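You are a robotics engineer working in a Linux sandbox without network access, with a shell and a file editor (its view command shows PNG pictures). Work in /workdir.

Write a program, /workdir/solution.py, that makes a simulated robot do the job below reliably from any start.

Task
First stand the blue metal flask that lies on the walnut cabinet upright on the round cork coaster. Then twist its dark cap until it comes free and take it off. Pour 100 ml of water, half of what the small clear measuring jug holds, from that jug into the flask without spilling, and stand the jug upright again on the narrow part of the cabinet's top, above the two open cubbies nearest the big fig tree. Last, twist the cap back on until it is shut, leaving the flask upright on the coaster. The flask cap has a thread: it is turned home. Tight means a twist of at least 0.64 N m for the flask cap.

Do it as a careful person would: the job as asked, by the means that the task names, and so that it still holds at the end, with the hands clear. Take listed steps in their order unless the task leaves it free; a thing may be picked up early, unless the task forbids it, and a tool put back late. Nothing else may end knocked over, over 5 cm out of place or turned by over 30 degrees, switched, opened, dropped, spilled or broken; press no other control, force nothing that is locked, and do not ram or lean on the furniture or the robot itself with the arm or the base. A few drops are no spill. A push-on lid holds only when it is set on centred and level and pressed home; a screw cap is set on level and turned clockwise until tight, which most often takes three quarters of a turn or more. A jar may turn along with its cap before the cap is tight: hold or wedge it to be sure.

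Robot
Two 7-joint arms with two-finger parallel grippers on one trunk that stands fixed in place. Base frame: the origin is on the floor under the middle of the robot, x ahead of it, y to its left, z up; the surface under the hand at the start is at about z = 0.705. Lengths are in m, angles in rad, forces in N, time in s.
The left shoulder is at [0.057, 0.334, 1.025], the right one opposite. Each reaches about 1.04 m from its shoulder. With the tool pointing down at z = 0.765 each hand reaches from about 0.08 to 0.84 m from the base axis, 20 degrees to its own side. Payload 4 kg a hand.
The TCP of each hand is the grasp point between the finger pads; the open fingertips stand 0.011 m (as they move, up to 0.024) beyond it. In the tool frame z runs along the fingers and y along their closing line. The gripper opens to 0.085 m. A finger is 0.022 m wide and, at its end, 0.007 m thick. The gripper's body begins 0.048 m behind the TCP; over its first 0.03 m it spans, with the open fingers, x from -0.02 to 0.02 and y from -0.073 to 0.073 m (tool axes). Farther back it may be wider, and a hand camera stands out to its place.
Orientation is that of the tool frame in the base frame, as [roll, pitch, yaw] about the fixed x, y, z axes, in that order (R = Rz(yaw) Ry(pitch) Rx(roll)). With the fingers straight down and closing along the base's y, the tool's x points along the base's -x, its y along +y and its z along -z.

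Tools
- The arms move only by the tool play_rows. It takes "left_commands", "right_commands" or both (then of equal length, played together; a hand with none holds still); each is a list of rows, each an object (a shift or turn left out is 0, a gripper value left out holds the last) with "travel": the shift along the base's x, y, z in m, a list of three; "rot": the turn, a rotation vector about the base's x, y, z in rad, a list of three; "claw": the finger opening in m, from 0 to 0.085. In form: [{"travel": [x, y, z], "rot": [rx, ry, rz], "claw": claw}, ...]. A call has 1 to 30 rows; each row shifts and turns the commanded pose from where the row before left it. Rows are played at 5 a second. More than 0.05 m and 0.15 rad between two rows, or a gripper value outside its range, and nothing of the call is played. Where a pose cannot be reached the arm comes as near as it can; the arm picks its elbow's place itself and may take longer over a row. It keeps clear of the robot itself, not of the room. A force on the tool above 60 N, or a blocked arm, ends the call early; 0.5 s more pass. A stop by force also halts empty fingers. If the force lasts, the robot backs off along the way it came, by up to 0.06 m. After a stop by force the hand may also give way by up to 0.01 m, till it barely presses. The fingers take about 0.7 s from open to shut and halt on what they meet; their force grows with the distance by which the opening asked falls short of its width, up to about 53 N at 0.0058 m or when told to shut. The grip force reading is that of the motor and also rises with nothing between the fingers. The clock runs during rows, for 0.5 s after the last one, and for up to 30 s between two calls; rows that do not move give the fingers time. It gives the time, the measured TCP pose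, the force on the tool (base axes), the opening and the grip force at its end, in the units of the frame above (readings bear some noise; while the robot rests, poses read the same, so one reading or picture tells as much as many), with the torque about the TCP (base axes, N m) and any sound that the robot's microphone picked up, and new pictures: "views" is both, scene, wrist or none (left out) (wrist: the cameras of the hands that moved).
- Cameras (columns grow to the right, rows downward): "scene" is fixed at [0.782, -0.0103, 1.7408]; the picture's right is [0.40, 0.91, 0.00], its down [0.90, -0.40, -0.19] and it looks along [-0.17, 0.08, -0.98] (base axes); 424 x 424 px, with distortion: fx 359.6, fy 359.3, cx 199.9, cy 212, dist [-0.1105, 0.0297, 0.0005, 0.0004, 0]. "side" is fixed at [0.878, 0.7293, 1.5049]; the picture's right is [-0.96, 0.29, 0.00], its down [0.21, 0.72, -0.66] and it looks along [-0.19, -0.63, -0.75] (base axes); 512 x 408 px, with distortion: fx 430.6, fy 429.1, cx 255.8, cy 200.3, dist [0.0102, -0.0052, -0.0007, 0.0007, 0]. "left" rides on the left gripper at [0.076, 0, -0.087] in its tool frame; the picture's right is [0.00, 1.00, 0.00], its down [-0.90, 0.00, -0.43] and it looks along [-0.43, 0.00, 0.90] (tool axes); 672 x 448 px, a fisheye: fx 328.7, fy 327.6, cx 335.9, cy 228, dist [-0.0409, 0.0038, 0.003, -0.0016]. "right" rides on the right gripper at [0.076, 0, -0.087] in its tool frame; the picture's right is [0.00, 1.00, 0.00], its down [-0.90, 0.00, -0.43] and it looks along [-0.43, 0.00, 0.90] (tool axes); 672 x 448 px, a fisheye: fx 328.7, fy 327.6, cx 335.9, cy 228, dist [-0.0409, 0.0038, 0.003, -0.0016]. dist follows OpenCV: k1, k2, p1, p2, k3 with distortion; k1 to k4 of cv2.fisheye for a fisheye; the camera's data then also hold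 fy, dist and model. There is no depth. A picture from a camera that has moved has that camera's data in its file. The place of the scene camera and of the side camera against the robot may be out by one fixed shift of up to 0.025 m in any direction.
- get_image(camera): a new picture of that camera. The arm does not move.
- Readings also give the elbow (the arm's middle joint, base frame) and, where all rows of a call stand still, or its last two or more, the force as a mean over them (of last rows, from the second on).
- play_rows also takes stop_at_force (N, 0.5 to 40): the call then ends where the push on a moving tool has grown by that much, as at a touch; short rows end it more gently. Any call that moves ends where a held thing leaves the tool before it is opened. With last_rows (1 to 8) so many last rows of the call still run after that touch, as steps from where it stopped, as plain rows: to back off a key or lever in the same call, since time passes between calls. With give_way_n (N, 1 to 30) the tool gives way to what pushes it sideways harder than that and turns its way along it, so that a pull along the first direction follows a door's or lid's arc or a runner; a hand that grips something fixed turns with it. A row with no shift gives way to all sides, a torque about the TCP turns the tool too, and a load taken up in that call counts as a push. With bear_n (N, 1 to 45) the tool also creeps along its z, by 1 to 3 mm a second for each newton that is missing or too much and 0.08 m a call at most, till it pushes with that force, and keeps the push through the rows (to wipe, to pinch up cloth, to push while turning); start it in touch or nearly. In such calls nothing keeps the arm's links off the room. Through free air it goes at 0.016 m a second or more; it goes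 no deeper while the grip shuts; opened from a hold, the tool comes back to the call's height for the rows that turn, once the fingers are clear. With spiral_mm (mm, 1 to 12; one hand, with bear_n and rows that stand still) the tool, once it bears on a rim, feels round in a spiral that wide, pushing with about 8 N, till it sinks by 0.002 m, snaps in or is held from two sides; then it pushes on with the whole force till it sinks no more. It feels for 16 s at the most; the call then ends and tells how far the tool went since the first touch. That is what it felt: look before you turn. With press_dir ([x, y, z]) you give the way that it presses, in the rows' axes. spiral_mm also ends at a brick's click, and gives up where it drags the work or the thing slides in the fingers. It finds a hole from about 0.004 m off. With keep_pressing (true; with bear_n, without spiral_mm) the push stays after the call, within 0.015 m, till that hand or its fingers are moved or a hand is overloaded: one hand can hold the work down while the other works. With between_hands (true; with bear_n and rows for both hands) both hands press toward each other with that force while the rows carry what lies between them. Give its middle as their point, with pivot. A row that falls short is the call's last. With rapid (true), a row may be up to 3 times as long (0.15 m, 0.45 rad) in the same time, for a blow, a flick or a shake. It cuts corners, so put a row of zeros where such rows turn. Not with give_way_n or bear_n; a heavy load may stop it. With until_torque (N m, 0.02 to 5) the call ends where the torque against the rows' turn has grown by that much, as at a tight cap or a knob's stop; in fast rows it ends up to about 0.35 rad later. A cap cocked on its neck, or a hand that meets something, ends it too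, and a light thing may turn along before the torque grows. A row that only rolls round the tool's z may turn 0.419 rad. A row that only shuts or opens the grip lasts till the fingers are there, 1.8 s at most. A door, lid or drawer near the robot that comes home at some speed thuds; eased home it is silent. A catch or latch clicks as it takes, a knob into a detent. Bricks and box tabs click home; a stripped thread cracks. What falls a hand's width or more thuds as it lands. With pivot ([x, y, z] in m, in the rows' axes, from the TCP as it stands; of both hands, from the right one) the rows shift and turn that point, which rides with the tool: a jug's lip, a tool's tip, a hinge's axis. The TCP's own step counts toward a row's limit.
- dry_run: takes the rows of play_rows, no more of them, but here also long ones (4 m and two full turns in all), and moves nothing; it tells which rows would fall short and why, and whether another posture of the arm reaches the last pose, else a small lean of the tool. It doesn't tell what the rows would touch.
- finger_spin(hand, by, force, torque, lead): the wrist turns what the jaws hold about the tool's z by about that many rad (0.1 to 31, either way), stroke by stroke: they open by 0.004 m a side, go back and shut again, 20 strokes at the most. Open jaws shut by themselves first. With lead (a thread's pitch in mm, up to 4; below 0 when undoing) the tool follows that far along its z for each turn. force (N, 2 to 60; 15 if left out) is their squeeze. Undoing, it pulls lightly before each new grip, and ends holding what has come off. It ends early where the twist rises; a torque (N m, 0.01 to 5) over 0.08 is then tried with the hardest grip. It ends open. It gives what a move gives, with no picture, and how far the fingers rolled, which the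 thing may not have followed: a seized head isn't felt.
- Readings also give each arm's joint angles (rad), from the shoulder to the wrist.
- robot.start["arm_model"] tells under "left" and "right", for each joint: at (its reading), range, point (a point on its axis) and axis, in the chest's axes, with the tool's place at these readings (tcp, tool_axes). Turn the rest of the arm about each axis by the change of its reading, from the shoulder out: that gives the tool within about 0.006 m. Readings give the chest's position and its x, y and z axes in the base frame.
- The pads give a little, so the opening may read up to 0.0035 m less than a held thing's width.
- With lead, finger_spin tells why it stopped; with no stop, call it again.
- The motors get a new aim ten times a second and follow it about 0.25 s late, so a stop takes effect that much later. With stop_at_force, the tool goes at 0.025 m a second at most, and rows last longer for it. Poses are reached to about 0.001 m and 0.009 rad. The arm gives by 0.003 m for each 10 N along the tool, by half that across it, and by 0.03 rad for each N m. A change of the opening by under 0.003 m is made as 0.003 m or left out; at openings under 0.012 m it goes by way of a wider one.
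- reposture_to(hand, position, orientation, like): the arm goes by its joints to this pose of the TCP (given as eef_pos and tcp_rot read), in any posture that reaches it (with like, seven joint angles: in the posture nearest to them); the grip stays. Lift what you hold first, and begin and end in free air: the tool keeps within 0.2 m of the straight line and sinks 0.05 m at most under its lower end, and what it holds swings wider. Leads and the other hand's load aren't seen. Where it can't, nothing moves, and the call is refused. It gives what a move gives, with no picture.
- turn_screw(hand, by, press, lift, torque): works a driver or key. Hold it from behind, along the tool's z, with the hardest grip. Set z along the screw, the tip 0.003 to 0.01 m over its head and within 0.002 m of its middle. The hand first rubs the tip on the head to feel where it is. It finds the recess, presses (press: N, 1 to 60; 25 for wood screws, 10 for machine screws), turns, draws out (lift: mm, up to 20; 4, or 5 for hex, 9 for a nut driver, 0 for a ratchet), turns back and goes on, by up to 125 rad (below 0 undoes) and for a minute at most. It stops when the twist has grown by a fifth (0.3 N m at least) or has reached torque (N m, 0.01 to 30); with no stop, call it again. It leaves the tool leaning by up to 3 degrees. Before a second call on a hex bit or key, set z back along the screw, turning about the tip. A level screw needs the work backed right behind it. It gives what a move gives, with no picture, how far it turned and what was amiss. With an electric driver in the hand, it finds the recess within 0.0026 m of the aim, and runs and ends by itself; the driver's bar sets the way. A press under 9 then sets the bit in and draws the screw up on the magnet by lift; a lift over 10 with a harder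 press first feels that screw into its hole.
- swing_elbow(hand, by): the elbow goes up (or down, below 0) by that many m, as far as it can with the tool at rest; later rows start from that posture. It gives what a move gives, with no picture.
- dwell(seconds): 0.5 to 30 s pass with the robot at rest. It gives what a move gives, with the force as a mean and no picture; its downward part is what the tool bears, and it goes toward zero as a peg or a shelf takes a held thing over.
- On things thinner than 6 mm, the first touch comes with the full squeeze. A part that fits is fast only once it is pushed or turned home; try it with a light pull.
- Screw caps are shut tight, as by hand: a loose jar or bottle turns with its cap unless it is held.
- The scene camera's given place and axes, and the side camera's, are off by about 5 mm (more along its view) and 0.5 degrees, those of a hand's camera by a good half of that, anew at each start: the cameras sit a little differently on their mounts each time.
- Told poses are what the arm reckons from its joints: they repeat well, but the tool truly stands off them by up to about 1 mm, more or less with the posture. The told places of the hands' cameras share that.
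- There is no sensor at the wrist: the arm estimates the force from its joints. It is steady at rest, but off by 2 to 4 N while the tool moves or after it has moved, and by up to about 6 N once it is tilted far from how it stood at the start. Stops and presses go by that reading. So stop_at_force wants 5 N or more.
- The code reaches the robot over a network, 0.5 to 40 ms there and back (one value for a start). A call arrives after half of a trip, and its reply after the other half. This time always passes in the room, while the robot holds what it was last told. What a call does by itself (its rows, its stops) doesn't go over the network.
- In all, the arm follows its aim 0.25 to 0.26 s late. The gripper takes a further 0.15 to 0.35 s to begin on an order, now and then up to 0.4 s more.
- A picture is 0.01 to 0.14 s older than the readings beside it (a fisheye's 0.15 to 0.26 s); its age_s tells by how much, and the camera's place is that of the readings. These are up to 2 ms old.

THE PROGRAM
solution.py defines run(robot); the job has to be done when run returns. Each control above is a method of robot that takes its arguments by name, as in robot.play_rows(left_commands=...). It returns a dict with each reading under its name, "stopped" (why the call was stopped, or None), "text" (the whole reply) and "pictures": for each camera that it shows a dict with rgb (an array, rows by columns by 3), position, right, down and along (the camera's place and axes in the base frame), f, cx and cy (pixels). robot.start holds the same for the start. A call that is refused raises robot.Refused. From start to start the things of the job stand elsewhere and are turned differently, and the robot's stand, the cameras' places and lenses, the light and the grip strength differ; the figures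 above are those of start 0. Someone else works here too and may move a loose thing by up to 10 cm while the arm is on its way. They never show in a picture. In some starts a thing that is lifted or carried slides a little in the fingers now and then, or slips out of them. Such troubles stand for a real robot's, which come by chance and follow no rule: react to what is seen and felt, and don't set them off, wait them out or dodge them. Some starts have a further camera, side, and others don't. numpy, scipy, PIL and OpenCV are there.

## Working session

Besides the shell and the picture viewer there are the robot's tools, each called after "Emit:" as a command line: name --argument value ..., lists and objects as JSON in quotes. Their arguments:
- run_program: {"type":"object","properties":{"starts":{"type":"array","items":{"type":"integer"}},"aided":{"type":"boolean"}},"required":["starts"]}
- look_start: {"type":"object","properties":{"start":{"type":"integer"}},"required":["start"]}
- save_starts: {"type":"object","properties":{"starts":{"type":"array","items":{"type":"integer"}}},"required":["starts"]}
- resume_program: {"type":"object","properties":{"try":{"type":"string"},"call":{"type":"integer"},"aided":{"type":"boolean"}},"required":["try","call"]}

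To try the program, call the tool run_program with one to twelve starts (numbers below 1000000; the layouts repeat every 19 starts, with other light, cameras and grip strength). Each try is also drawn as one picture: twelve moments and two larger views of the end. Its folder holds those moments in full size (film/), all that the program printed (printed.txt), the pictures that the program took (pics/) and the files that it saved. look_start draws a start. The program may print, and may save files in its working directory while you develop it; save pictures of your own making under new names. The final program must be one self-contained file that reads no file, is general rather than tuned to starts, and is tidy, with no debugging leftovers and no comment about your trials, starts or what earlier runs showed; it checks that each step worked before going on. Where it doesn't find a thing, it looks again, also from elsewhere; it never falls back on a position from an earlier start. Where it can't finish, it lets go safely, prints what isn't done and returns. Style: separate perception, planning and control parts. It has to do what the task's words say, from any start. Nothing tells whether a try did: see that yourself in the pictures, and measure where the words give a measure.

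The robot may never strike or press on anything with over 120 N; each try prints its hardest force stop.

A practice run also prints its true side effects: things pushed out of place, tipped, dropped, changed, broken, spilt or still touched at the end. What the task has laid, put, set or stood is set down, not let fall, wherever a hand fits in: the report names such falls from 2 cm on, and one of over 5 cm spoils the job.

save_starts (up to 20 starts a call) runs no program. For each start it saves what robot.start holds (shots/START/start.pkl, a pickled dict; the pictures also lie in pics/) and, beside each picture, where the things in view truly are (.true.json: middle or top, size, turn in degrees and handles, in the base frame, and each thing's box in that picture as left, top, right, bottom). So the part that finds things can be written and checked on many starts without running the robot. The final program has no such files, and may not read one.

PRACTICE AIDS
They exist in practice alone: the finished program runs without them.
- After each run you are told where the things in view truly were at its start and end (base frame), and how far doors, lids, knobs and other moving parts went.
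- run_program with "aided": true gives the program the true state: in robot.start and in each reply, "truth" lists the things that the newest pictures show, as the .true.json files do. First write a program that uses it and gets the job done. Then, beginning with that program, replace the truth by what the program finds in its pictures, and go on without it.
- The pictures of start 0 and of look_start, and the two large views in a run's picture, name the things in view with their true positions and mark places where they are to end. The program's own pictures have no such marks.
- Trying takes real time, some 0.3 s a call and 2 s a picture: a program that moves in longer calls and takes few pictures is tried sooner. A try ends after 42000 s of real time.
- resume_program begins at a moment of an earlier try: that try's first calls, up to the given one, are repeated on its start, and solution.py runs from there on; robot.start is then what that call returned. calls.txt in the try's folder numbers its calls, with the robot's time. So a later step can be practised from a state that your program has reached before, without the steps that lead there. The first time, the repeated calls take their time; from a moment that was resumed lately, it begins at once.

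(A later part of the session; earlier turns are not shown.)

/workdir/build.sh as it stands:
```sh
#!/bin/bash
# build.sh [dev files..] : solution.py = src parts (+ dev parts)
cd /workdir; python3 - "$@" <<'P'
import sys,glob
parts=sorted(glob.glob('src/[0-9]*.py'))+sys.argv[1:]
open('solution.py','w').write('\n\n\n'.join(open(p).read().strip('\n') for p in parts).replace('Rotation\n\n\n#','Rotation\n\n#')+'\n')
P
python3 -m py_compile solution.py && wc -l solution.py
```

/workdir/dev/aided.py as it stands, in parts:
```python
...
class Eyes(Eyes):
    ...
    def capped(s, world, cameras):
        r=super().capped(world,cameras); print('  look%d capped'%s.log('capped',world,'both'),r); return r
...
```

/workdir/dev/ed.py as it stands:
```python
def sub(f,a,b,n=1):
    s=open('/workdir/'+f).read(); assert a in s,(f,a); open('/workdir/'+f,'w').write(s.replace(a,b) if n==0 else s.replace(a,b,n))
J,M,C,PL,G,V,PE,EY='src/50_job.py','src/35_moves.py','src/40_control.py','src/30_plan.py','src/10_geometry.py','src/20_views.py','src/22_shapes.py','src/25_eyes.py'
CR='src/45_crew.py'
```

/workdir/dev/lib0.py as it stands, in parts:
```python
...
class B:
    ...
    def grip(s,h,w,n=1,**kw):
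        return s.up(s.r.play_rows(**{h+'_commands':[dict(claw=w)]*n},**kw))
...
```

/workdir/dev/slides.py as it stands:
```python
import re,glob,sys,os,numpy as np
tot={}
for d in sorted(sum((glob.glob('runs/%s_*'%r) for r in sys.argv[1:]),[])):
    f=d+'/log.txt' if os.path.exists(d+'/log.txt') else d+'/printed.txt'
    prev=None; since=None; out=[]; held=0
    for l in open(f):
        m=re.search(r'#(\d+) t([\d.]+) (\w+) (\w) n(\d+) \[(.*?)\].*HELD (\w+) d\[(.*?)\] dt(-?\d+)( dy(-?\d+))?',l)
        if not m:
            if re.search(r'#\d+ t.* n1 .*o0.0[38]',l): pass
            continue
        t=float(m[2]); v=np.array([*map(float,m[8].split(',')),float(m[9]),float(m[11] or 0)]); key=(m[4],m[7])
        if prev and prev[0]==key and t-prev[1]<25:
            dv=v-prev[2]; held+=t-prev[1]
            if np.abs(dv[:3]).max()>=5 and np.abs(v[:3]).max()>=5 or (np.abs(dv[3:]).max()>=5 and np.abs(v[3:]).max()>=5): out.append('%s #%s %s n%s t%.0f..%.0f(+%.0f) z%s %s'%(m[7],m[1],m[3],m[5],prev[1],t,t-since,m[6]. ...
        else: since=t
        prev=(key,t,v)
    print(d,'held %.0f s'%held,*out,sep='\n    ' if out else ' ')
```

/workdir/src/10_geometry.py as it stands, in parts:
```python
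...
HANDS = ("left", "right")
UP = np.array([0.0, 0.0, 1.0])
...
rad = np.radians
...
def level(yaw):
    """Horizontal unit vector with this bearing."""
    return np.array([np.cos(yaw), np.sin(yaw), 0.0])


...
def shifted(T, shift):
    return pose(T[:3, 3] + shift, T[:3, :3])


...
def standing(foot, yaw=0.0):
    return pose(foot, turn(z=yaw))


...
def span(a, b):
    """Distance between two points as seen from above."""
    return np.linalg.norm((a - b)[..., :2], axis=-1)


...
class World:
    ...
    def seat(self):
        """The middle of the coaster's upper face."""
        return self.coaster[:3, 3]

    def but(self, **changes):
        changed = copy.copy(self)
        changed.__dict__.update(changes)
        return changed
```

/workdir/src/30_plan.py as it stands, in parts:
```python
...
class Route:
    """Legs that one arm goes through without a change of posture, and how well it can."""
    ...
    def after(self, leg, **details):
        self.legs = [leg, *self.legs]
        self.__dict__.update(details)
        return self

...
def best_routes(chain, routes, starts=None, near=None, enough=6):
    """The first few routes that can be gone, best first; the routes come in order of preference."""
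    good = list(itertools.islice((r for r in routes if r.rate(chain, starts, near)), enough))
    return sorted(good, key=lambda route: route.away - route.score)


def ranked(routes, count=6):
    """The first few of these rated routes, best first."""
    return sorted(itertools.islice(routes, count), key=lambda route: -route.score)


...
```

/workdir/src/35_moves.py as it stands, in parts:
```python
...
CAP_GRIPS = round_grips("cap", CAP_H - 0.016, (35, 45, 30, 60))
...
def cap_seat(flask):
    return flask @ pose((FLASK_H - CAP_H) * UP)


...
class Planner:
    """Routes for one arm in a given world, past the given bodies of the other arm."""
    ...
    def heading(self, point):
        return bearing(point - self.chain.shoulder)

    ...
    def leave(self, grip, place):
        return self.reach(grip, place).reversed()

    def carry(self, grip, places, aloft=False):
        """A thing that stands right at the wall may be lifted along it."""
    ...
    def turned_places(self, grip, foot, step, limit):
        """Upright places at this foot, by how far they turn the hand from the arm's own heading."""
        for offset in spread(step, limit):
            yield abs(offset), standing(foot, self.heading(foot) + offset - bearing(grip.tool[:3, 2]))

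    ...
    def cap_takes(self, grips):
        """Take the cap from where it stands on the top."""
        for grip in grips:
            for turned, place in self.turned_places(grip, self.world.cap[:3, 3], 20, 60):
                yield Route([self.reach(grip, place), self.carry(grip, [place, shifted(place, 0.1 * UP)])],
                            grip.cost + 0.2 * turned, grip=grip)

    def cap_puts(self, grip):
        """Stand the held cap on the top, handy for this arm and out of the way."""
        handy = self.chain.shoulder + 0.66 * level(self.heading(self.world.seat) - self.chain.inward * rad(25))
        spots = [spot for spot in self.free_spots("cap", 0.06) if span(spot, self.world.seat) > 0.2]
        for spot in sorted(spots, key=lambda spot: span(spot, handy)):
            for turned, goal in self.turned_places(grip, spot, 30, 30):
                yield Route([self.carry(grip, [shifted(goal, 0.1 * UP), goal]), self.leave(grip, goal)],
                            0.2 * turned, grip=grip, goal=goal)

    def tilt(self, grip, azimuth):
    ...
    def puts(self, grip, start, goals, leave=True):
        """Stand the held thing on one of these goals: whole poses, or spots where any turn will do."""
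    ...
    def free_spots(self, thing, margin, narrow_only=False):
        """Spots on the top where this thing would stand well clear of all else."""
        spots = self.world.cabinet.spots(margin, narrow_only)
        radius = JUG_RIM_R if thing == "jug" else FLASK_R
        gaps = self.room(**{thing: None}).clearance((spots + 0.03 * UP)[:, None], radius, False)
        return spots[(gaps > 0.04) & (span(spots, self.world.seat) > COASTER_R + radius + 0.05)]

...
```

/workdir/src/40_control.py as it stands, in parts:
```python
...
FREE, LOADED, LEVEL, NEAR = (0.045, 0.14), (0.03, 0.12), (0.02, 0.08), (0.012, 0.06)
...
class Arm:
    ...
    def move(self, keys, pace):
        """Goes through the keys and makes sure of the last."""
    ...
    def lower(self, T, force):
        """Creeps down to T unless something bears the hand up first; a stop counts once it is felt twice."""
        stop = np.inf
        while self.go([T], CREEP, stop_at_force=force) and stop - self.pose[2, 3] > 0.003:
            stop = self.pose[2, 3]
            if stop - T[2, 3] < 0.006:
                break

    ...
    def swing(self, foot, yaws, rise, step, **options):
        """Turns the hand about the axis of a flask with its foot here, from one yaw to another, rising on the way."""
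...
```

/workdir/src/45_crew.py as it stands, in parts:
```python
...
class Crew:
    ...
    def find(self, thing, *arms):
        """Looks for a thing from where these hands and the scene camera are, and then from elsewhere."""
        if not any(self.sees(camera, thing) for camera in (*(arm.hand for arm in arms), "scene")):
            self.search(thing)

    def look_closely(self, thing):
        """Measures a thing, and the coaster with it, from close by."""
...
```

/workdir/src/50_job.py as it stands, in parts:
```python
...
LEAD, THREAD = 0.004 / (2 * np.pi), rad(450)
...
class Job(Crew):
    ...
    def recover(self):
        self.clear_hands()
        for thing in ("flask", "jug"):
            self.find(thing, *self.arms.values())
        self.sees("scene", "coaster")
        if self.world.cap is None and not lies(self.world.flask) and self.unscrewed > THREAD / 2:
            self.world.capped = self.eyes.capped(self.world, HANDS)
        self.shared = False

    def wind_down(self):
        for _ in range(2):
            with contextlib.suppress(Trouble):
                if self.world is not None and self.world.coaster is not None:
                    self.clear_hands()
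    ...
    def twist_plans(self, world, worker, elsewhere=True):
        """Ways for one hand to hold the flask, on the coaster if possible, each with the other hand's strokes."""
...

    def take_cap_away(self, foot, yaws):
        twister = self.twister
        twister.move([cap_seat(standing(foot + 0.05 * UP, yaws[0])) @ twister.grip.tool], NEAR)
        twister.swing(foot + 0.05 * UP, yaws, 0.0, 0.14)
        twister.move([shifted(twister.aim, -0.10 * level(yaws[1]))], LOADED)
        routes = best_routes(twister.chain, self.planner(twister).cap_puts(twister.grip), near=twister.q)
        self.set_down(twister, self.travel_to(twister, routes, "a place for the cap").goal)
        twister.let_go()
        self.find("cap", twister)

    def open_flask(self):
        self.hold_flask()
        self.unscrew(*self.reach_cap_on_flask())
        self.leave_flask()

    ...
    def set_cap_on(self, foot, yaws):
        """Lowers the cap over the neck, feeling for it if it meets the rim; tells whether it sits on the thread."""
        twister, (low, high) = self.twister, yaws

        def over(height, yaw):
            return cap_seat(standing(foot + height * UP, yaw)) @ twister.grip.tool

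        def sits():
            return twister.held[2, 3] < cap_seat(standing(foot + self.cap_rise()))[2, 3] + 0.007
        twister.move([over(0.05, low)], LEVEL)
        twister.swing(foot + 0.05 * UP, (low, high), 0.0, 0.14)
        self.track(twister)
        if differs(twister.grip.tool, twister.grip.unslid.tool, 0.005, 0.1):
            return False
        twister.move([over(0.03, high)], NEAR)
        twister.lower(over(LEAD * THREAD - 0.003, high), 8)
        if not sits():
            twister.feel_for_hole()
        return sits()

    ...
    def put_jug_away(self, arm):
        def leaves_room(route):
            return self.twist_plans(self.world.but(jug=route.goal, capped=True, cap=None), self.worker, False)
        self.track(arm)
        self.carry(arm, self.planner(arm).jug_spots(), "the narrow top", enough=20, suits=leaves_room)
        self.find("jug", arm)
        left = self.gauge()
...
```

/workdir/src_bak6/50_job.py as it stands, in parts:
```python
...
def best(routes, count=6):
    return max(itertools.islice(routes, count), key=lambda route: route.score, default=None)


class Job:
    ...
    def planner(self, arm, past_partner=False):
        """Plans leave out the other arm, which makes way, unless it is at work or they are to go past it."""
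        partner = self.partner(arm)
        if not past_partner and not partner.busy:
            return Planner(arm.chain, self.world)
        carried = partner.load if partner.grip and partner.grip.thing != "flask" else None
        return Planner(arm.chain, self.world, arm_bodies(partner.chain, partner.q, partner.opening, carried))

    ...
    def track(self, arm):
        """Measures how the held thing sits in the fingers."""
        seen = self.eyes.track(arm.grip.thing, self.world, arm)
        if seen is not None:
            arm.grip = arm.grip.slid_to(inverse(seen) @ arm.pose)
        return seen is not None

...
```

View /workdir/runs/022_start62/film.png

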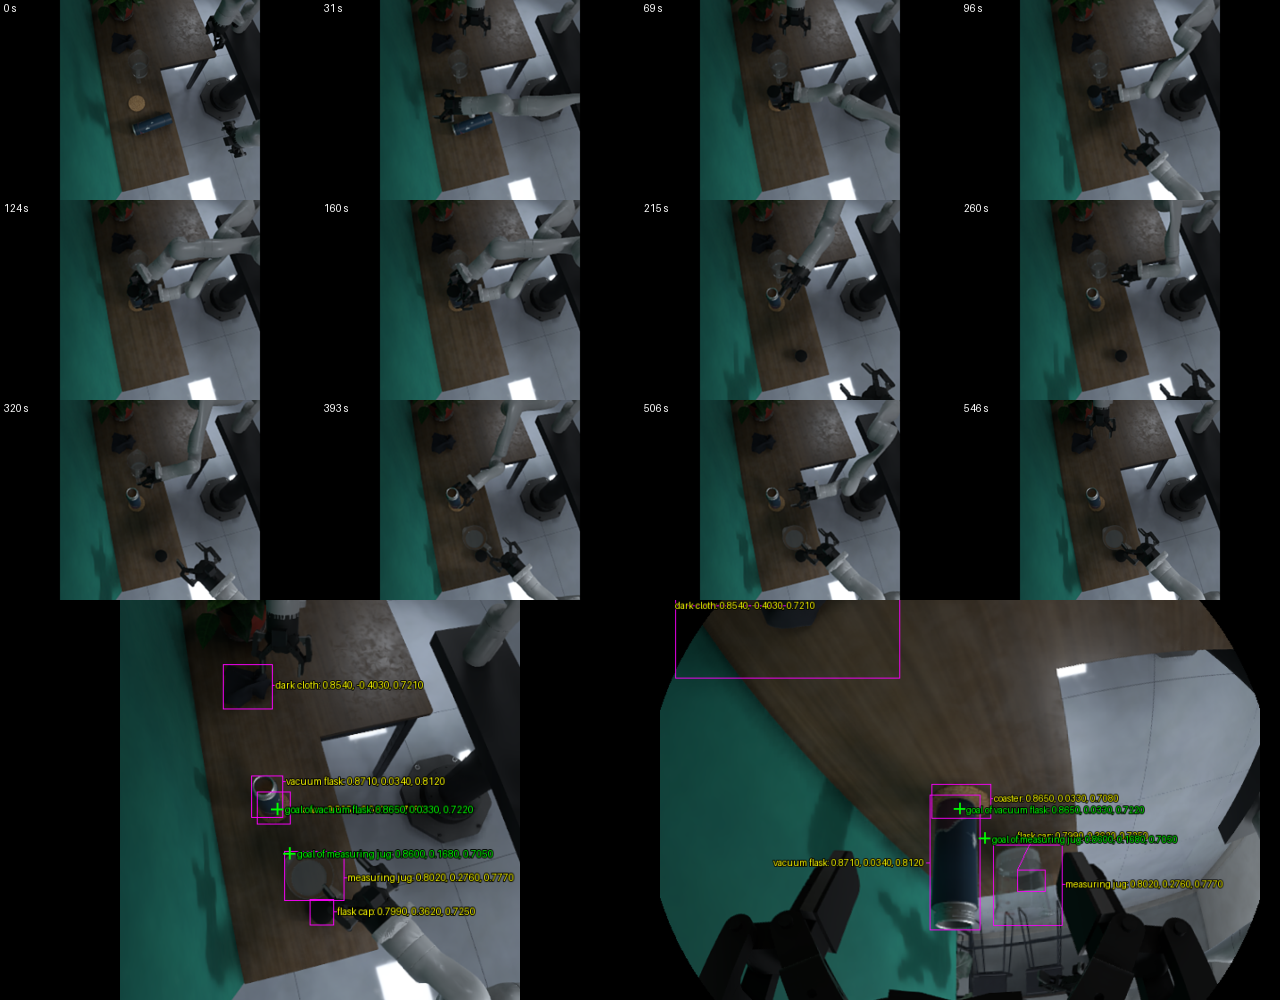

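```bash
cd /workdir; python3 dev/slides.py 013 014 015 016 017 018 019 020 021 022 2>&1 | grep -v "^runs.* held" | grep -v "^    held" | head -150; grep -n "#76" runs/022_start68/log.txt | cut -c200-600;  grep -n "#89" runs/022_start62/log.txt | cut -c200-600
```

```text
runs/013_start39
    flask #11 play n11 t34..37(+3) z 0.9543 [-12, 0, 3, 0, 0]
runs/013_start42
    jug #13 play n6 t33..34(+2) z 0.8206 [-6, 2, 5, 3, 0]
    flask #30 play n12 t72..75(+7) z 0.8591 [-4, 0, 5, 4, 0]
runs/013_start51
    flask #11 play n12 t38..41(+3) z 0.9548 [1, -2, 10, 12, 0]
runs/013_start56
    jug #109 play n5 t217..221(+27) z 0.8222 [-22, -1, 11, 1, 1]
runs/014_start56
    jug #11 play n19 t22..26(+7) z 0.982 [-9, 2, 4, 2, 1]
    jug #32 play n30 t61..68(+49) z 0.9099 [-18, 2, 6, 4, 3]
runs/016_start59
    jug #133 play n23 t275..280(+34) z 1.0805 [-6, 1, 0, 0, -3]
runs/016_start66
    jug #170 play n24 t294..304(+11) z 0.9022 [-7, 1, -1, 0, 0]
runs/016_start69
    flask #106 play n21 t252..258(+13) z 0.8196 [24, 1, -6, 0, 0]
runs/018_start62
    jug #46 play n15 t80..84(+25) z 1.1089 [-3, 0, 0, 0, 5]
runs/018_start64
    jug #68 play n15 t131..134(+54) z 1.1077 [0, 0, -4, 0, 11]
runs/018_start65
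    jug #70 play n15 t143..146(+23) z 1.1061 [0, -1, -4, 0, 9]
    jug #75 play n30 t149..158(+35) z 0.9159 [-6, 0, 0, 0, 0]
runs/018_start66
    jug #69 play n24 t121..132(+11) z 0.8999 [-9, -1, -1, 1, 2]
    jug #71 play n15 t136..140(+18) z 1.1073 [-7, -1, -1, 0, -11]
runs/019_start62
    jug #41 play n24 t80..89(+52) z 0.8984 [-6, 0, 1, 0, 0]
runs/019_start65
    jug #44 play n30 t74..85(+12) z 1.0702 [-6, 0, 4, 1, 0]
runs/019_start68
    jug #23 play n16 t38..51(+13) z 0.9027 [-7, 1, 1, 1, 0]
    jug #38 play n16 t75..82(+44) z 0.9079 [-5, -1, 4, 1, -1]
runs/020_start69
    flask #293 play n9 t702..706(+21) z 0.8236 [22, 2, -7, 23, 0]
    flask #297 play n8 t708..713(+28) z 0.8594 [61, 3, -14, 14, 0]
runs/021_start65
    jug #165 play n23 t330..335(+43) z 0.9078 [-6, -1, 1, 1, 0]
runs/021_start66
    cap #126 play n5 t231..233(+112) z 0.9686 [-8, 0, -1, 0, 0]
    cap #260 play n14 t486..489(+33) z 0.7443 [-5, 0, 1, 2, 0]
runs/022_start60
    flask #18 play n1 t47..48(+1) z 0.8025 [15, 0, 63, 0, 0]
    jug #185 play n1 t331..332(+1) z 0.8541 [-35, 0, 29, 0, -3]
    cap #276 play n1 t514..516(+1) z 0.7526 [-20, -2, 13, 0, 0]
runs/022_start62
    cap #82 play n5 t169..171(+62) z 0.9688 [-22, 1, 22, 5, 0]
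    cap #85 play n5 t174..176(+67) z 0.9662 [-16, 0, 27, 30, 0]
    cap #89 play n5 t179..182(+74) z 0.796 [6, 7, 53, 0, 0]
    jug #111 play n1 t230..232(+2) z 0.8192 [-22, -2, 17, 0, 3]
    jug #167 play n28 t324..336(+12) z 0.9002 [-7, 2, 1, 1, -1]
runs/022_start63
    cap #248 play n1 t424..425(+1) z 0.7702 [-45, 1, 6, 0, 0]
    cap #250 play n2 t427..428(+4) z 0.7886 [-60, 1, 17, 0, 0]
runs/022_start65
    jug #148 play n30 t269..283(+14) z 1.0704 [-8, -2, -4, 2, -2]
runs/022_start67
    flask #16 play n1 t35..36(+1) z 0.7736 [4, -19, 36, 0, 0]
    jug #182 play n1 t315..317(+2) z 0.8719 [-13, 8, 30, 0, -3]
    jug #183 play n1 t317..318(+3) z 0.8716 [-9, 2, 31, 0, -7]
    jug #184 play n2 t318..319(+4) z 0.8832 [-10, 7, 35, 4, -9]
    cap #257 play n1 t446..447(+1) z 0.7702 [-46, 18, 5, 0, 0]
    cap #259 play n2 t450..451(+5) z 0.7886 [-61, 17, 16, 0, 0]
runs/022_start68
    cap #76 play n12 t163..166(+52) z 0.846 [-122, 20, 46, -1, 0]
    jug #145 play n30 t292..307(+34) z 0.9006 [-5, -1, -1, 0, 0]
    cap #176 play n1 t356..357(+1) z 0.7714 [-31, -3, 28, 0, 0]
    cap #178 play n2 t359..360(+4) z 0.7894 [-44, -2, 41, 0, 0]
runs/022_start69
    flask #19 play n1 t67..68(+1) z 0.7739 [11, 0, 35, 0, 0]
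runs/022_start72
    flask #16 play n1 t43..44(+1) z 0.7731 [6, 2, 35, 0, 0]
    cap #194 play n1 t383..384(+1) z 0.7709 [-14, 4, 44, 0, 0]
    cap #195 play n1 t384..385(+3) z 0.7713 [-15, 18, 44, 0, 0]
    cap #196 play n2 t385..386(+4) z 0.7887 [-27, 17, 57, 0, 0]
runs/022_start76
    flask #21 play n1 t56..57(+1) z 0.8026 [14, 1, 64, 0, 0]
    jug #119 play n1 t247..248(+1) z 0.8426 [-33, 2, 16, 0, 6]
    cap #203 play n1 t399..400(+1) z 0.7711 [-54, 4, -4, 0, 0]
    cap #205 play n2 t402..403(+4) z 0.7893 [-69, 4, 6, 0, 0]
ed one q[-0.18, 0.74, -0.17, 1.84, 0.0, -0.18, 0.17] | lag[10, -24, 16] HELD cap d[-122, 20, 46] dt-1 | cap[0.661, 0.329, 0.725] y-40 t0
one q[-0.11, 0.88, -0.08, 1.72, -0.17, -0.22, 0.21] | lag[0, 0, -1] HELD cap d[6, 7, 53] dt0 | cap[0.799, 0.362, 0.725] y12 t0
```

```bash
cd /workdir && grep -n -m1 -B16 -A12 "Trouble: the flask is no" runs/022_start62/log.txt | sed -e 's/ q\[[^]]*\]//' -e 's/ F\[[^]]*\] M\[[^]]*\]//' | cut -c1-220; sed -n '/FAKE slip jug/,+22p' runs/022_start67/log.txt | sed -e 's/ q\[[^]]*\]//' -e 's/ F\[[^]]*\] M\[[^]]*\]//' | cut -c1-220;  sed -n '/FAKE slip cap/,+28p' runs/022_start60/log.txt | sed -e 's/ q\[[^]]*\]//' -e 's/ F\[[^]]*\] M\[[^]]*\]//' | cut -c1-220
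```

```text
138-  look44 capped False
139-  look45 locate flask scene ok 0.73 n123 d1.04 at [0.868, 0.036, 0.711] moved [8, 1, 0] a0 ERR [-3, 1, 0] a0 (0.1s)
140-  look46 locate jug scene ok 0.59 n174 d1.12 at [0.803, -0.167, 0.705] moved [-1, 4, 0] a1 ERR [-1, 3, 0] a1 (0.1s)
141-STEP share_out worker right t244
142-  look47 locate flask scene ok 0.73 n123 d1.04 at [0.868, 0.036, 0.711] moved [8, 1, 0] a0 ERR [-3, 1, 0] a0 (0.1s)
143-  look48 locate jug scene ok 0.59 n174 d1.12 at [0.803, -0.167, 0.705] moved [-1, 4, 0] a1 ERR [-1, 3, 0] a1 (0.1s)
144-STEP pour worker right t244
145-  #120 t253.7 play l n8 [0.6754, 0.4436, 1.1657] o0.0853 | lag[0, 1, 1]
146-  #121 t259.1 play r n24 [0.7266, -0.0568, 0.8265] o0.0327 | lag[0, 0, 0]
147-  look49 locate jug right ok 0.58 n169 d0.28 at [0.804, -0.169, 0.705] moved [-1, 2, 0] a1 ERR [0, 1, 0] a1 (2.5s)
148-  #124 t263.2 play r n12 [0.8168, -0.0746, 0.792] o0.0324 | lag[0, 0, 0] jug[0.809, -0.157, 0.777] y77 t0
149-  #125 t264.9 play r n1 [0.8167, -0.0751, 0.7918] o0.0097 | lag[0, 0, 0] jug[0.809, -0.156, 0.778] y77 t0
150-  #126 t266.5 play r n5 [0.8121, -0.0751, 0.8227] o0.0097 | lag[0, 0, 1] HELD jug d[1, 1, 3] dt0 dy-1 | jug[0.805, -0.157, 0.808] y77 t0
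151-  look50 track jug right ok 0.51 n225 lean 0.1 slide [2, 1, 5] a1.3 ERR [0, 0, 1] dt0.1 dy0 (7.8s)
152-  #130 t271.7 play l n6 [0.6794, 0.2942, 1.2061] o0.0853 | lag[1, 0, 0] jug[0.804, -0.156, 0.808] y77 t0
153-  look51 locate flask left ok 0.73 n123 d0.71 at [0.872, 0.033, 0.711] moved [12, -2, 0] a0 ERR [1, -2, 0] a0 (2.4s)
154:Trouble: the flask is no longer where it was.
155-  #133 t274.3 play r n5 [0.8117, -0.0754, 0.8627] o0.0097 | lag[0, 0, 1] HELD jug d[0, 0, -1] dt0 dy0 | jug[0.804, -0.157, 0.848] y77 t0
156-  look52 track jug right ok 0.53 n221 lean 0.2 slide [0, 0, 1] a0.4 ERR [1, 0, 1] dt0.2 dy0 (7.5s)
157-  #137 t278.7 play r n3 [0.8104, -0.0735, 0.8622] o0.0097 | lag[-1, -1, 0] HELD jug d[-1, -1, 0] dt0 dy0 | jug[0.805, -0.155, 0.847] y78 t0
158-  look53 track jug right ok 0.54 n218 lean 0.9 slide [0, 0, 1] a0.8 ERR [0, 0, 1] dt0.9 dy0 (8.5s)
159-  #141 t283.3 play r n5 [0.8098, -0.0732, 0.8273] o0.0097 | lag[0, 0, 0] HELD jug d[0, 0, -2] dt0 dy0 | jug[0.804, -0.155, 0.812] y79 t1
160-  #142 t286.6 play r n14 [0.8103, -0.0726, 0.7922] o0.0097 | lag[0, 0, 1] HELD jug d[0, -1, -2] dt0 dy0 | jug[0.805, -0.154, 0.778] y79 t0
161-  look54 track jug right ok 0.52 n223 lean 1.4 slide [0, 0, 1] a0.7 ERR [0, 1, 3] dt1.4 dy-0 (6.0s)
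162-  #146 t292.0 play r n1 [0.81, -0.0726, 0.7922] o0.0321 | lag[0, 0, 1] jug[0.805, -0.155, 0.777] y79 t0
163-  #147 t294.5 play r n10 [0.7172, -0.056, 0.8265] o0.0321 | lag[-1, 0, 0]
164-  #148 t297.3 play l n7 [0.7459, 0.2917, 0.98] o0.0853 | lag[1, 1, 1]
165-  #149 t302.8 play r n24 [0.7617, -0.2356, 0.9755] o0.0321 | lag[-1, 0, 0]
166-  look55 locate flask left ok 0.70 n123 d0.50 at [0.871, 0.033, 0.711] moved [-1, 1, 0] a0 ERR [0, -2, 0] a0 (2.1s)
FAKE slip jug at 0.033
  #182 t317.0 play r n1 [0.8717, -0.2378, 0.8719] o0.0261 | lag[0, 0, 0] HELD jug d[-13, 8, 30] dt0 dy-3 | jug[0.889, -0.182, 0.777] y16 t0
  #183 t318.3 play r n1 [0.871, -0.2373, 0.8716] o0.0029 | lag[0, 0, 0] HELD jug d[-9, 2, 31] dt0 dy-7 | jug[0.892, -0.175, 0.778] y12 t1
  #184 t319.4 play r n2 [0.8686, -0.2375, 0.8832] o0.0032 | lag[0, 0, 0] HELD jug d[-10, 7, 35] dt4 dy-9 | jug[0.891, -0.181, 0.785] y10 t5
  #185 t326.0 play r n30 [0.6792, -0.3077, 0.8895] o0.0032 | lag[0, 0, 1] HELD jug d[-10, 10, 36] dt4 dy-9 | jug[0.73, -0.34, 0.791] y-90 t5 pot[0.812, -0.712, 0.884] y-90 t0
  #186 t327.3 play r n4 [0.6588, -0.3157, 0.8892] o0.0032 | lag[0, 0, 0] HELD jug d[-10, 11, 36] dt4 dy-9 | jug[0.702, -0.357, 0.791] y-101 t5
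  look49 track jug right NONE 0.29 n308 lean 1.8 slide [-9, 1, 35] a1.8 ERR [-1, -10, -2] dt-3.2 dy11 (5.3s)
  #190 t331.1 play r n3 [0.6578, -0.3149, 0.8759] o0.0032 | lag[-1, 1, 2] HELD jug d[-10, 8, 35] dt1 dy-9 | jug[0.704, -0.357, 0.779] y-101 t2
  #191 t332.1 play r n2 [0.6588, -0.3155, 0.8735] o0.0029 | lag[0, 0, 0] HELD jug d[-10, 5, 33] dt0 dy-9 | jug[0.707, -0.358, 0.778] y-101 t1
  #192 t333.7 play r n14 [0.659, -0.3147, 0.8714] o0.0029 STOP stopped in row 5 (right hand): the force on the tool changed by as much as was asked; the commanded pose now l | lag[1, 1, 34] HELD jug d[-8, 4, 32] dt0 dy-9
  #193 t335.1 play r n14 [0.6591, -0.3154, 0.8714] o0.0029 STOP stopped in row 4 (right hand): the force on the tool changed by as much as was asked; the commanded pose now l | lag[1, 0, 34] HELD jug d[-9, 4, 32] dt0 dy-
  look50 track jug right ok 0.45 n308 lean 0.7 slide [-8, 1, 33] a1.0 ERR [0, -3, 0] dt0.7 dy10 (5.2s)
  #197 t339.2 play r n1 [0.659, -0.3155, 0.8706] o0.0400 | lag[0, 0, -1] jug[0.708, -0.359, 0.777] y-100 t0
  #198 t341.3 play r n8 [0.659, -0.316, 0.9419] o0.0400 | lag[0, -1, 0]
  look51 locate jug right ok 0.66 n126 d0.35 at [0.711, -0.345, 0.705] moved [0, 1, 0] a10 ERR [0, 0, 0] a0 (2.3s)
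  look52 locate flask scene ok 0.72 n123 d1.09 at [0.952, 0.003, 0.711] moved [0, 2, 0] a0 ERR [1, 2, 0] a0 (0.6s)
  look53 locate jug scene ok 0.57 n79 d1.12 at [0.713, -0.344, 0.705] moved [2, 1, 0] a2 ERR [2, 1, 0] a2 (0.1s)
  look54 locate cap scene ok 0.72 n75 d1.04 at [0.752, 0.364, 0.705] moved [-2, 0, 0] a0 ERR [-4, 2, 0] a0 (0.1s)
STEP pour worker right t342
  #202 t352.5 play r n21 [0.5955, -0.4228, 0.8256] o0.0400 | lag[0, -1, -1] saucer[0.825, -0.71, 0.714] y-90 t0
  #203 t353.4 play r n1 [0.5955, -0.4227, 0.8269] o0.0319 | lag[0, -1, 1]
  look55 locate jug right ok 0.56 n169 d0.29 at [0.712, -0.345, 0.705] moved [1, 0, 0] a2 ERR [1, 0, 0] a1 (2.3s)
  #206 t357.6 play r n13 [0.6923, -0.4388, 0.7916] o0.0319 | lag[0, -1, 0] jug[0.71, -0.357, 0.777] y-99 t0
FAKE slip cap at 0.022
  #276 t515.5 play l n1 [0.7128, 0.1176, 0.7526] o0.0852 | lag[0, 1, 0] HELD cap d[-20, -2, 13] dt0 | cap[0.714, 0.123, 0.725] y18 t0
  #277 t517.3 play l n1 [0.7129, 0.1177, 0.753] o0.0652 | lag[1, 1, 1] HELD cap d[-19, 0, 13] dt0 | cap[0.712, 0.122, 0.726] y18 t0
  #278 t518.2 play l n2 [0.7124, 0.1172, 0.7711] o0.0652 | lag[0, 1, 0] HELD cap d[-19, -1, 13] dt0 | cap[0.712, 0.122, 0.744] y18 t0
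  #279 t520.2 play l n7 [0.7126, 0.117, 0.8303] o0.0652 | lag[0, 0, 0] HELD cap d[-19, 0, 13] dt0 | cap[0.712, 0.121, 0.803] y18 t0
  #280 t523.6 play l n12 [0.674, -0.1278, 0.9659] o0.0652 | lag[0, 0, -1] HELD cap d[-19, 0, 12] dt0 | cap[0.673, -0.123, 0.939] y20 t0
  look81 locate flask left ok 0.66 n82 d0.38 at [0.699, -0.225, 0.711] moved [1, 0, 0] a0 ERR [-1, -1, 0] a0 (2.2s)
  #283 t526.6 play l n7 [0.6984, -0.2246, 0.9651] o0.0652 | lag[-1, 1, -1] HELD cap d[-19, -1, 13] dt0 | cap[0.698, -0.22, 0.938] y20 t0
  #284 t529.1 play l n9 [0.699, -0.2251, 0.9663] o0.0652 | lag[0, 0, 0] HELD cap d[-19, 0, 13] dt0 | cap[0.695, -0.225, 0.939] y90 t0
  look82 track cap left ok 0.71 n46 lean 0.4 slide [-18, 0, 12] a0.3 ERR [1, 0, -1] dt0.4 (3.0s)
  #287 t531.9 play l n4 [0.7029, -0.2253, 0.9882] o0.0652 | lag[0, 0, 0] HELD cap d[-1, 0, 1] dt0 | coaster[0.7, -0.227, 0.708] y-156 t0 cap[0.699, -0.225, 0.961] y90 t0
  #288 t534.3 play l n9 [0.6995, -0.2287, 0.9882] o0.0652 | lag[0, 0, 0] HELD cap d[-2, 0, 0] dt0 | cap[0.699, -0.224, 0.961] y20 t1
  #289 t536.5 play l n5 [0.676, -0.1323, 0.9875] o0.0652 | lag[1, 0, 0] HELD cap d[-1, -1, 1] dt0 | coaster[0.7, -0.227, 0.708] y-157 t0 cap[0.676, -0.128, 0.96] y20 t0
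  #290 t539.7 play l n12 [0.7146, 0.1156, 0.8503] o0.0652 | lag[0, 0, -1] HELD cap d[-1, 0, 1] dt0 | flask[0.7, -0.224, 0.812] y-118 t0 cap[0.711, 0.117, 0.823] y78 t1
  look83 track cap left ok 0.74 n47 lean 0.2 slide [-1, 0, 1] a0.0 ERR [0, 0, 1] dt-0.8 (3.0s)
  #293 t543.9 play l n7 [0.7147, 0.1157, 0.7877] o0.0652 | lag[0, 0, 0] HELD cap d[-1, 0, 0] dt0 | flask[0.7, -0.224, 0.813] y-118 t0 coaster[0.7, -0.227, 0.708] y-156 t0 cap[0.711, 0.117, 0.76] y78 t1
  #294 t547.2 play l n14 [0.7159, 0.1154, 0.7531] o0.0652 | lag[1, 0, 2] HELD cap d[0, 0, -1] dt0 | cap[0.712, 0.117, 0.726] y78 t0
  look84 track cap left ok 0.70 n47 lean 0.2 slide [0, 0, 0] a0.0 ERR [1, 0, 0] dt0.2 (3.3s)
  #297 t550.6 play l n1 [0.7158, 0.1154, 0.7529] o0.0852 | lag[1, 0, 2] cap[0.712, 0.117, 0.725] y78 t0
  #298 t553.1 play l n10 [0.6477, 0.1375, 0.8212] o0.0852 | lag[0, 0, 0]
  look85 locate cap left ok 0.73 n71 d0.24 at [0.712, 0.117, 0.705] moved [-1, 1, 0] a0 ERR [0, 0, 0] a0 (2.2s)
  #301 t555.9 play l n3 [0.6449, 0.1387, 0.8006] o0.0852 | lag[0, 0, 0]
  look86 locate cap left ok 0.73 n71 d0.22 at [0.712, 0.117, 0.705] moved [0, 0, 0] a0 ERR [0, 0, 0] a0 (2.2s)
  #304 t559.6 play l n10 [0.7124, 0.1164, 0.7299] o0.0852 | lag[1, -1, 0]
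  #305 t561.4 play l n1 [0.7124, 0.1167, 0.73] o0.0656 | lag[1, 0, 0] cap[0.712, 0.117, 0.726] y78 t0
  #306 t564.1 play l n7 [0.712, 0.1167, 0.8298] o0.0656 | lag[0, 0, 0] HELD cap d[-1, 0, -1] dt0 | cap[0.711, 0.117, 0.825] y78 t0
  #307 t567.5 play l n12 [0.6748, -0.1286, 0.9653] o0.0656 | lag[0, 0, -1] HELD cap d[0, 0, -1] dt0 | cap[0.675, -0.128, 0.961] y20 t0
  look87 locate flask left ok 0.62 n84 d0.38 at [0.699, -0.226, 0.711] moved [0, -1, 0] a0 ERR [-1, -2, 0] a0 (2.5s)
  #310 t570.5 play l n7 [0.6993, -0.2266, 0.9649] o0.0652 | lag[1, -1, -2] HELD cap d[-1, 0, -1] dt0 | cap[0.699, -0.225, 0.96] y20 t0
```

```bash
cd /workdir && python3 - <<'E'
import sys; sys.path.insert(0,'dev')
from ed import *
sub(M,'''    def cap_puts(self, grip):
        """Stand the held cap on the top, handy for this arm and out of the way."""
        handy = self.chain.shoulder + 0.66 * level(self.heading(self.world.seat) - self.chain.inward * rad(25))
        spots = [spot for spot in self.free_spots("cap", 0.06) if span(spot, self.world.seat) > 0.2]
        for spot in sorted(spots, key=lambda spot: span(spot, handy)):
            for turned, goal in self.turned_places(grip, spot, 30, 30):
                yield Route([self.carry(grip, [shifted(goal, 0.1 * UP), goal]), self.leave(grip, goal)],
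                            0.2 * turned, grip=grip, goal=goal)
''','''    def cap_spots(self):
        """Free spots out of the way of the flask, those that are handy for this arm first."""
        handy = self.chain.shoulder + 0.66 * level(self.heading(self.world.seat) - self.chain.inward * rad(25))
        spots = [spot for spot in self.free_spots("cap", 0.06) if span(spot, self.world.seat) > 0.2]
        return sorted(spots, key=lambda spot: span(spot, handy))

    def cap_puts(self, grip):
        """Stand the held cap on the top."""
        for spot in self.cap_spots():
            for turned, goal in self.turned_places(grip, spot, 30, 30):
                yield Route([self.carry(grip, [shifted(goal, 0.1 * UP), goal]), self.leave(grip, goal)],
                            0.2 * turned, grip=grip, goal=goal)

    def cap_moves(self, spots):
        """Take the cap and stand it on one of these spots."""
        for take in best_routes(self.chain, self.cap_takes(CAP_GRIPS)):
            moves = self.puts(take.grip, take.place, spots)
            yield from best_routes(self.chain, (route.after(take.legs[0]) for route in moves), enough=2)
''')
sub(M,'''                            grip.cost + 0.2 * turned, grip=grip)

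    def cap_spots''','''                            grip.cost + 0.2 * turned, grip=grip, place=place)

    def cap_spots''')
sub(J,'''            self.world.capped = self.eyes.capped(self.world, HANDS)
        self.shared = False
''','''            self.world.capped = self.eyes.capped(self.world, HANDS)
        for thing in ("jug", "flask"):
            self.look_closely(thing)
        self.shared = False
        if not self.world.capped:
            self.bring_cap_back()
''')
sub(J,'''    def take_cap_away(self, foot, yaws):
        twister = self.twister
        twister.move([cap_seat(standing(foot + 0.05 * UP, yaws[0])) @ twister.grip.tool], NEAR)
        twister.swing(foot + 0.05 * UP, yaws, 0.0, 0.14)
        twister.move([shifted(twister.aim, -0.10 * level(yaws[1]))], LOADED)
''','''    def cap_over(self, foot, height, yaw):
        """The twister's pose that holds the cap this high over its seat."""
        return cap_seat(standing(foot + height * UP, yaw)) @ self.twister.grip.tool

    def take_cap_away(self, foot, yaws):
        """Lifts the cap, makes sure that it hangs clear of the neck, and stands it on the top."""
        twister = self.twister
        twister.move([self.cap_over(foot, 0.05, yaws[0])], NEAR)
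        twister.swing(foot + 0.05 * UP, yaws, 0.0, 0.14)
        self.track(twister)
        twister.move([self.cap_over(foot, 0.05, yaws[1])], NEAR)
        twister.move([shifted(twister.aim, -0.10 * level(yaws[1]))], LOADED)
''')
sub(J,'''    def open_flask(self):
''','''    def bring_cap_back(self):
        """Moves a cap that has strayed to a spot that is handy for the twister, if a hand can get at it."""
        with contextlib.suppress(Trouble):
            self.find("cap", *self.arms.values())
        spots = self.planner(self.twister).cap_spots()[:30]
        if self.world.cap is None or span(self.world.cap[:3, 3], spots[0]) < 0.1:
            return
        for arm in (self.twister, self.worker):
            if best(self.planner(arm).cap_moves(spots), 1):
                self.take(arm, "cap", lambda: ranked(self.planner(arm).cap_moves(spots), 4))
                self.carry(arm, spots, "a place for the cap")
                return self.find("cap", arm)

    def open_flask(self):
''')
sub(J,'''        def over(height, yaw):
            return cap_seat(standing(foot + height * UP, yaw)) @ twister.grip.tool

''','')
sub(J,"twister.move([over(0.05, low)], LEVEL)","twister.move([self.cap_over(foot, 0.05, low)], LEVEL)")
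sub(J,"twister.move([over(0.03, high)], NEAR)","twister.move([self.cap_over(foot, 0.03, high)], NEAR)")
sub(J,"twister.lower(over(LEAD * THREAD - 0.003, high), 8)","twister.lower(self.cap_over(foot, LEAD * THREAD - 0.003, high), 8)")
sub(J,'''        def leaves_room(route):
            return self.twist_plans(self.world.but(jug=route.goal, capped=True, cap=None), self.worker, False)
''','''        def leaves_room(route):
            world, chain = self.world.but(jug=route.goal), self.twister.chain
            cap_is_free = world.cap is None or best_routes(chain, Planner(chain, world).cap_takes(CAP_GRIPS), enough=1)
            return cap_is_free and self.twist_plans(world.but(capped=True, cap=None), self.worker, False)
''')
E
./build.sh; sed -n '/def set_cap_on/,/def screw/p' src/50_job.py
```

```text
2301 solution.py
    def set_cap_on(self, foot, yaws):
        """Lowers the cap over the neck, feeling for it if it meets the rim; tells whether it sits on the thread."""
        twister, (low, high) = self.twister, yaws

        def sits():
            return twister.held[2, 3] < cap_seat(standing(foot + self.cap_rise()))[2, 3] + 0.007
        twister.move([self.cap_over(foot, 0.05, low)], LEVEL)
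        twister.swing(foot + 0.05 * UP, (low, high), 0.0, 0.14)
        self.track(twister)
        if differs(twister.grip.tool, twister.grip.unslid.tool, 0.005, 0.1):
            return False
        twister.move([self.cap_over(foot, 0.03, high)], NEAR)
        twister.lower(self.cap_over(foot, LEAD * THREAD - 0.003, high), 8)
        if not sits():
            twister.feel_for_hole()
        return sits()

    def screw(self, foot, yaws):
```

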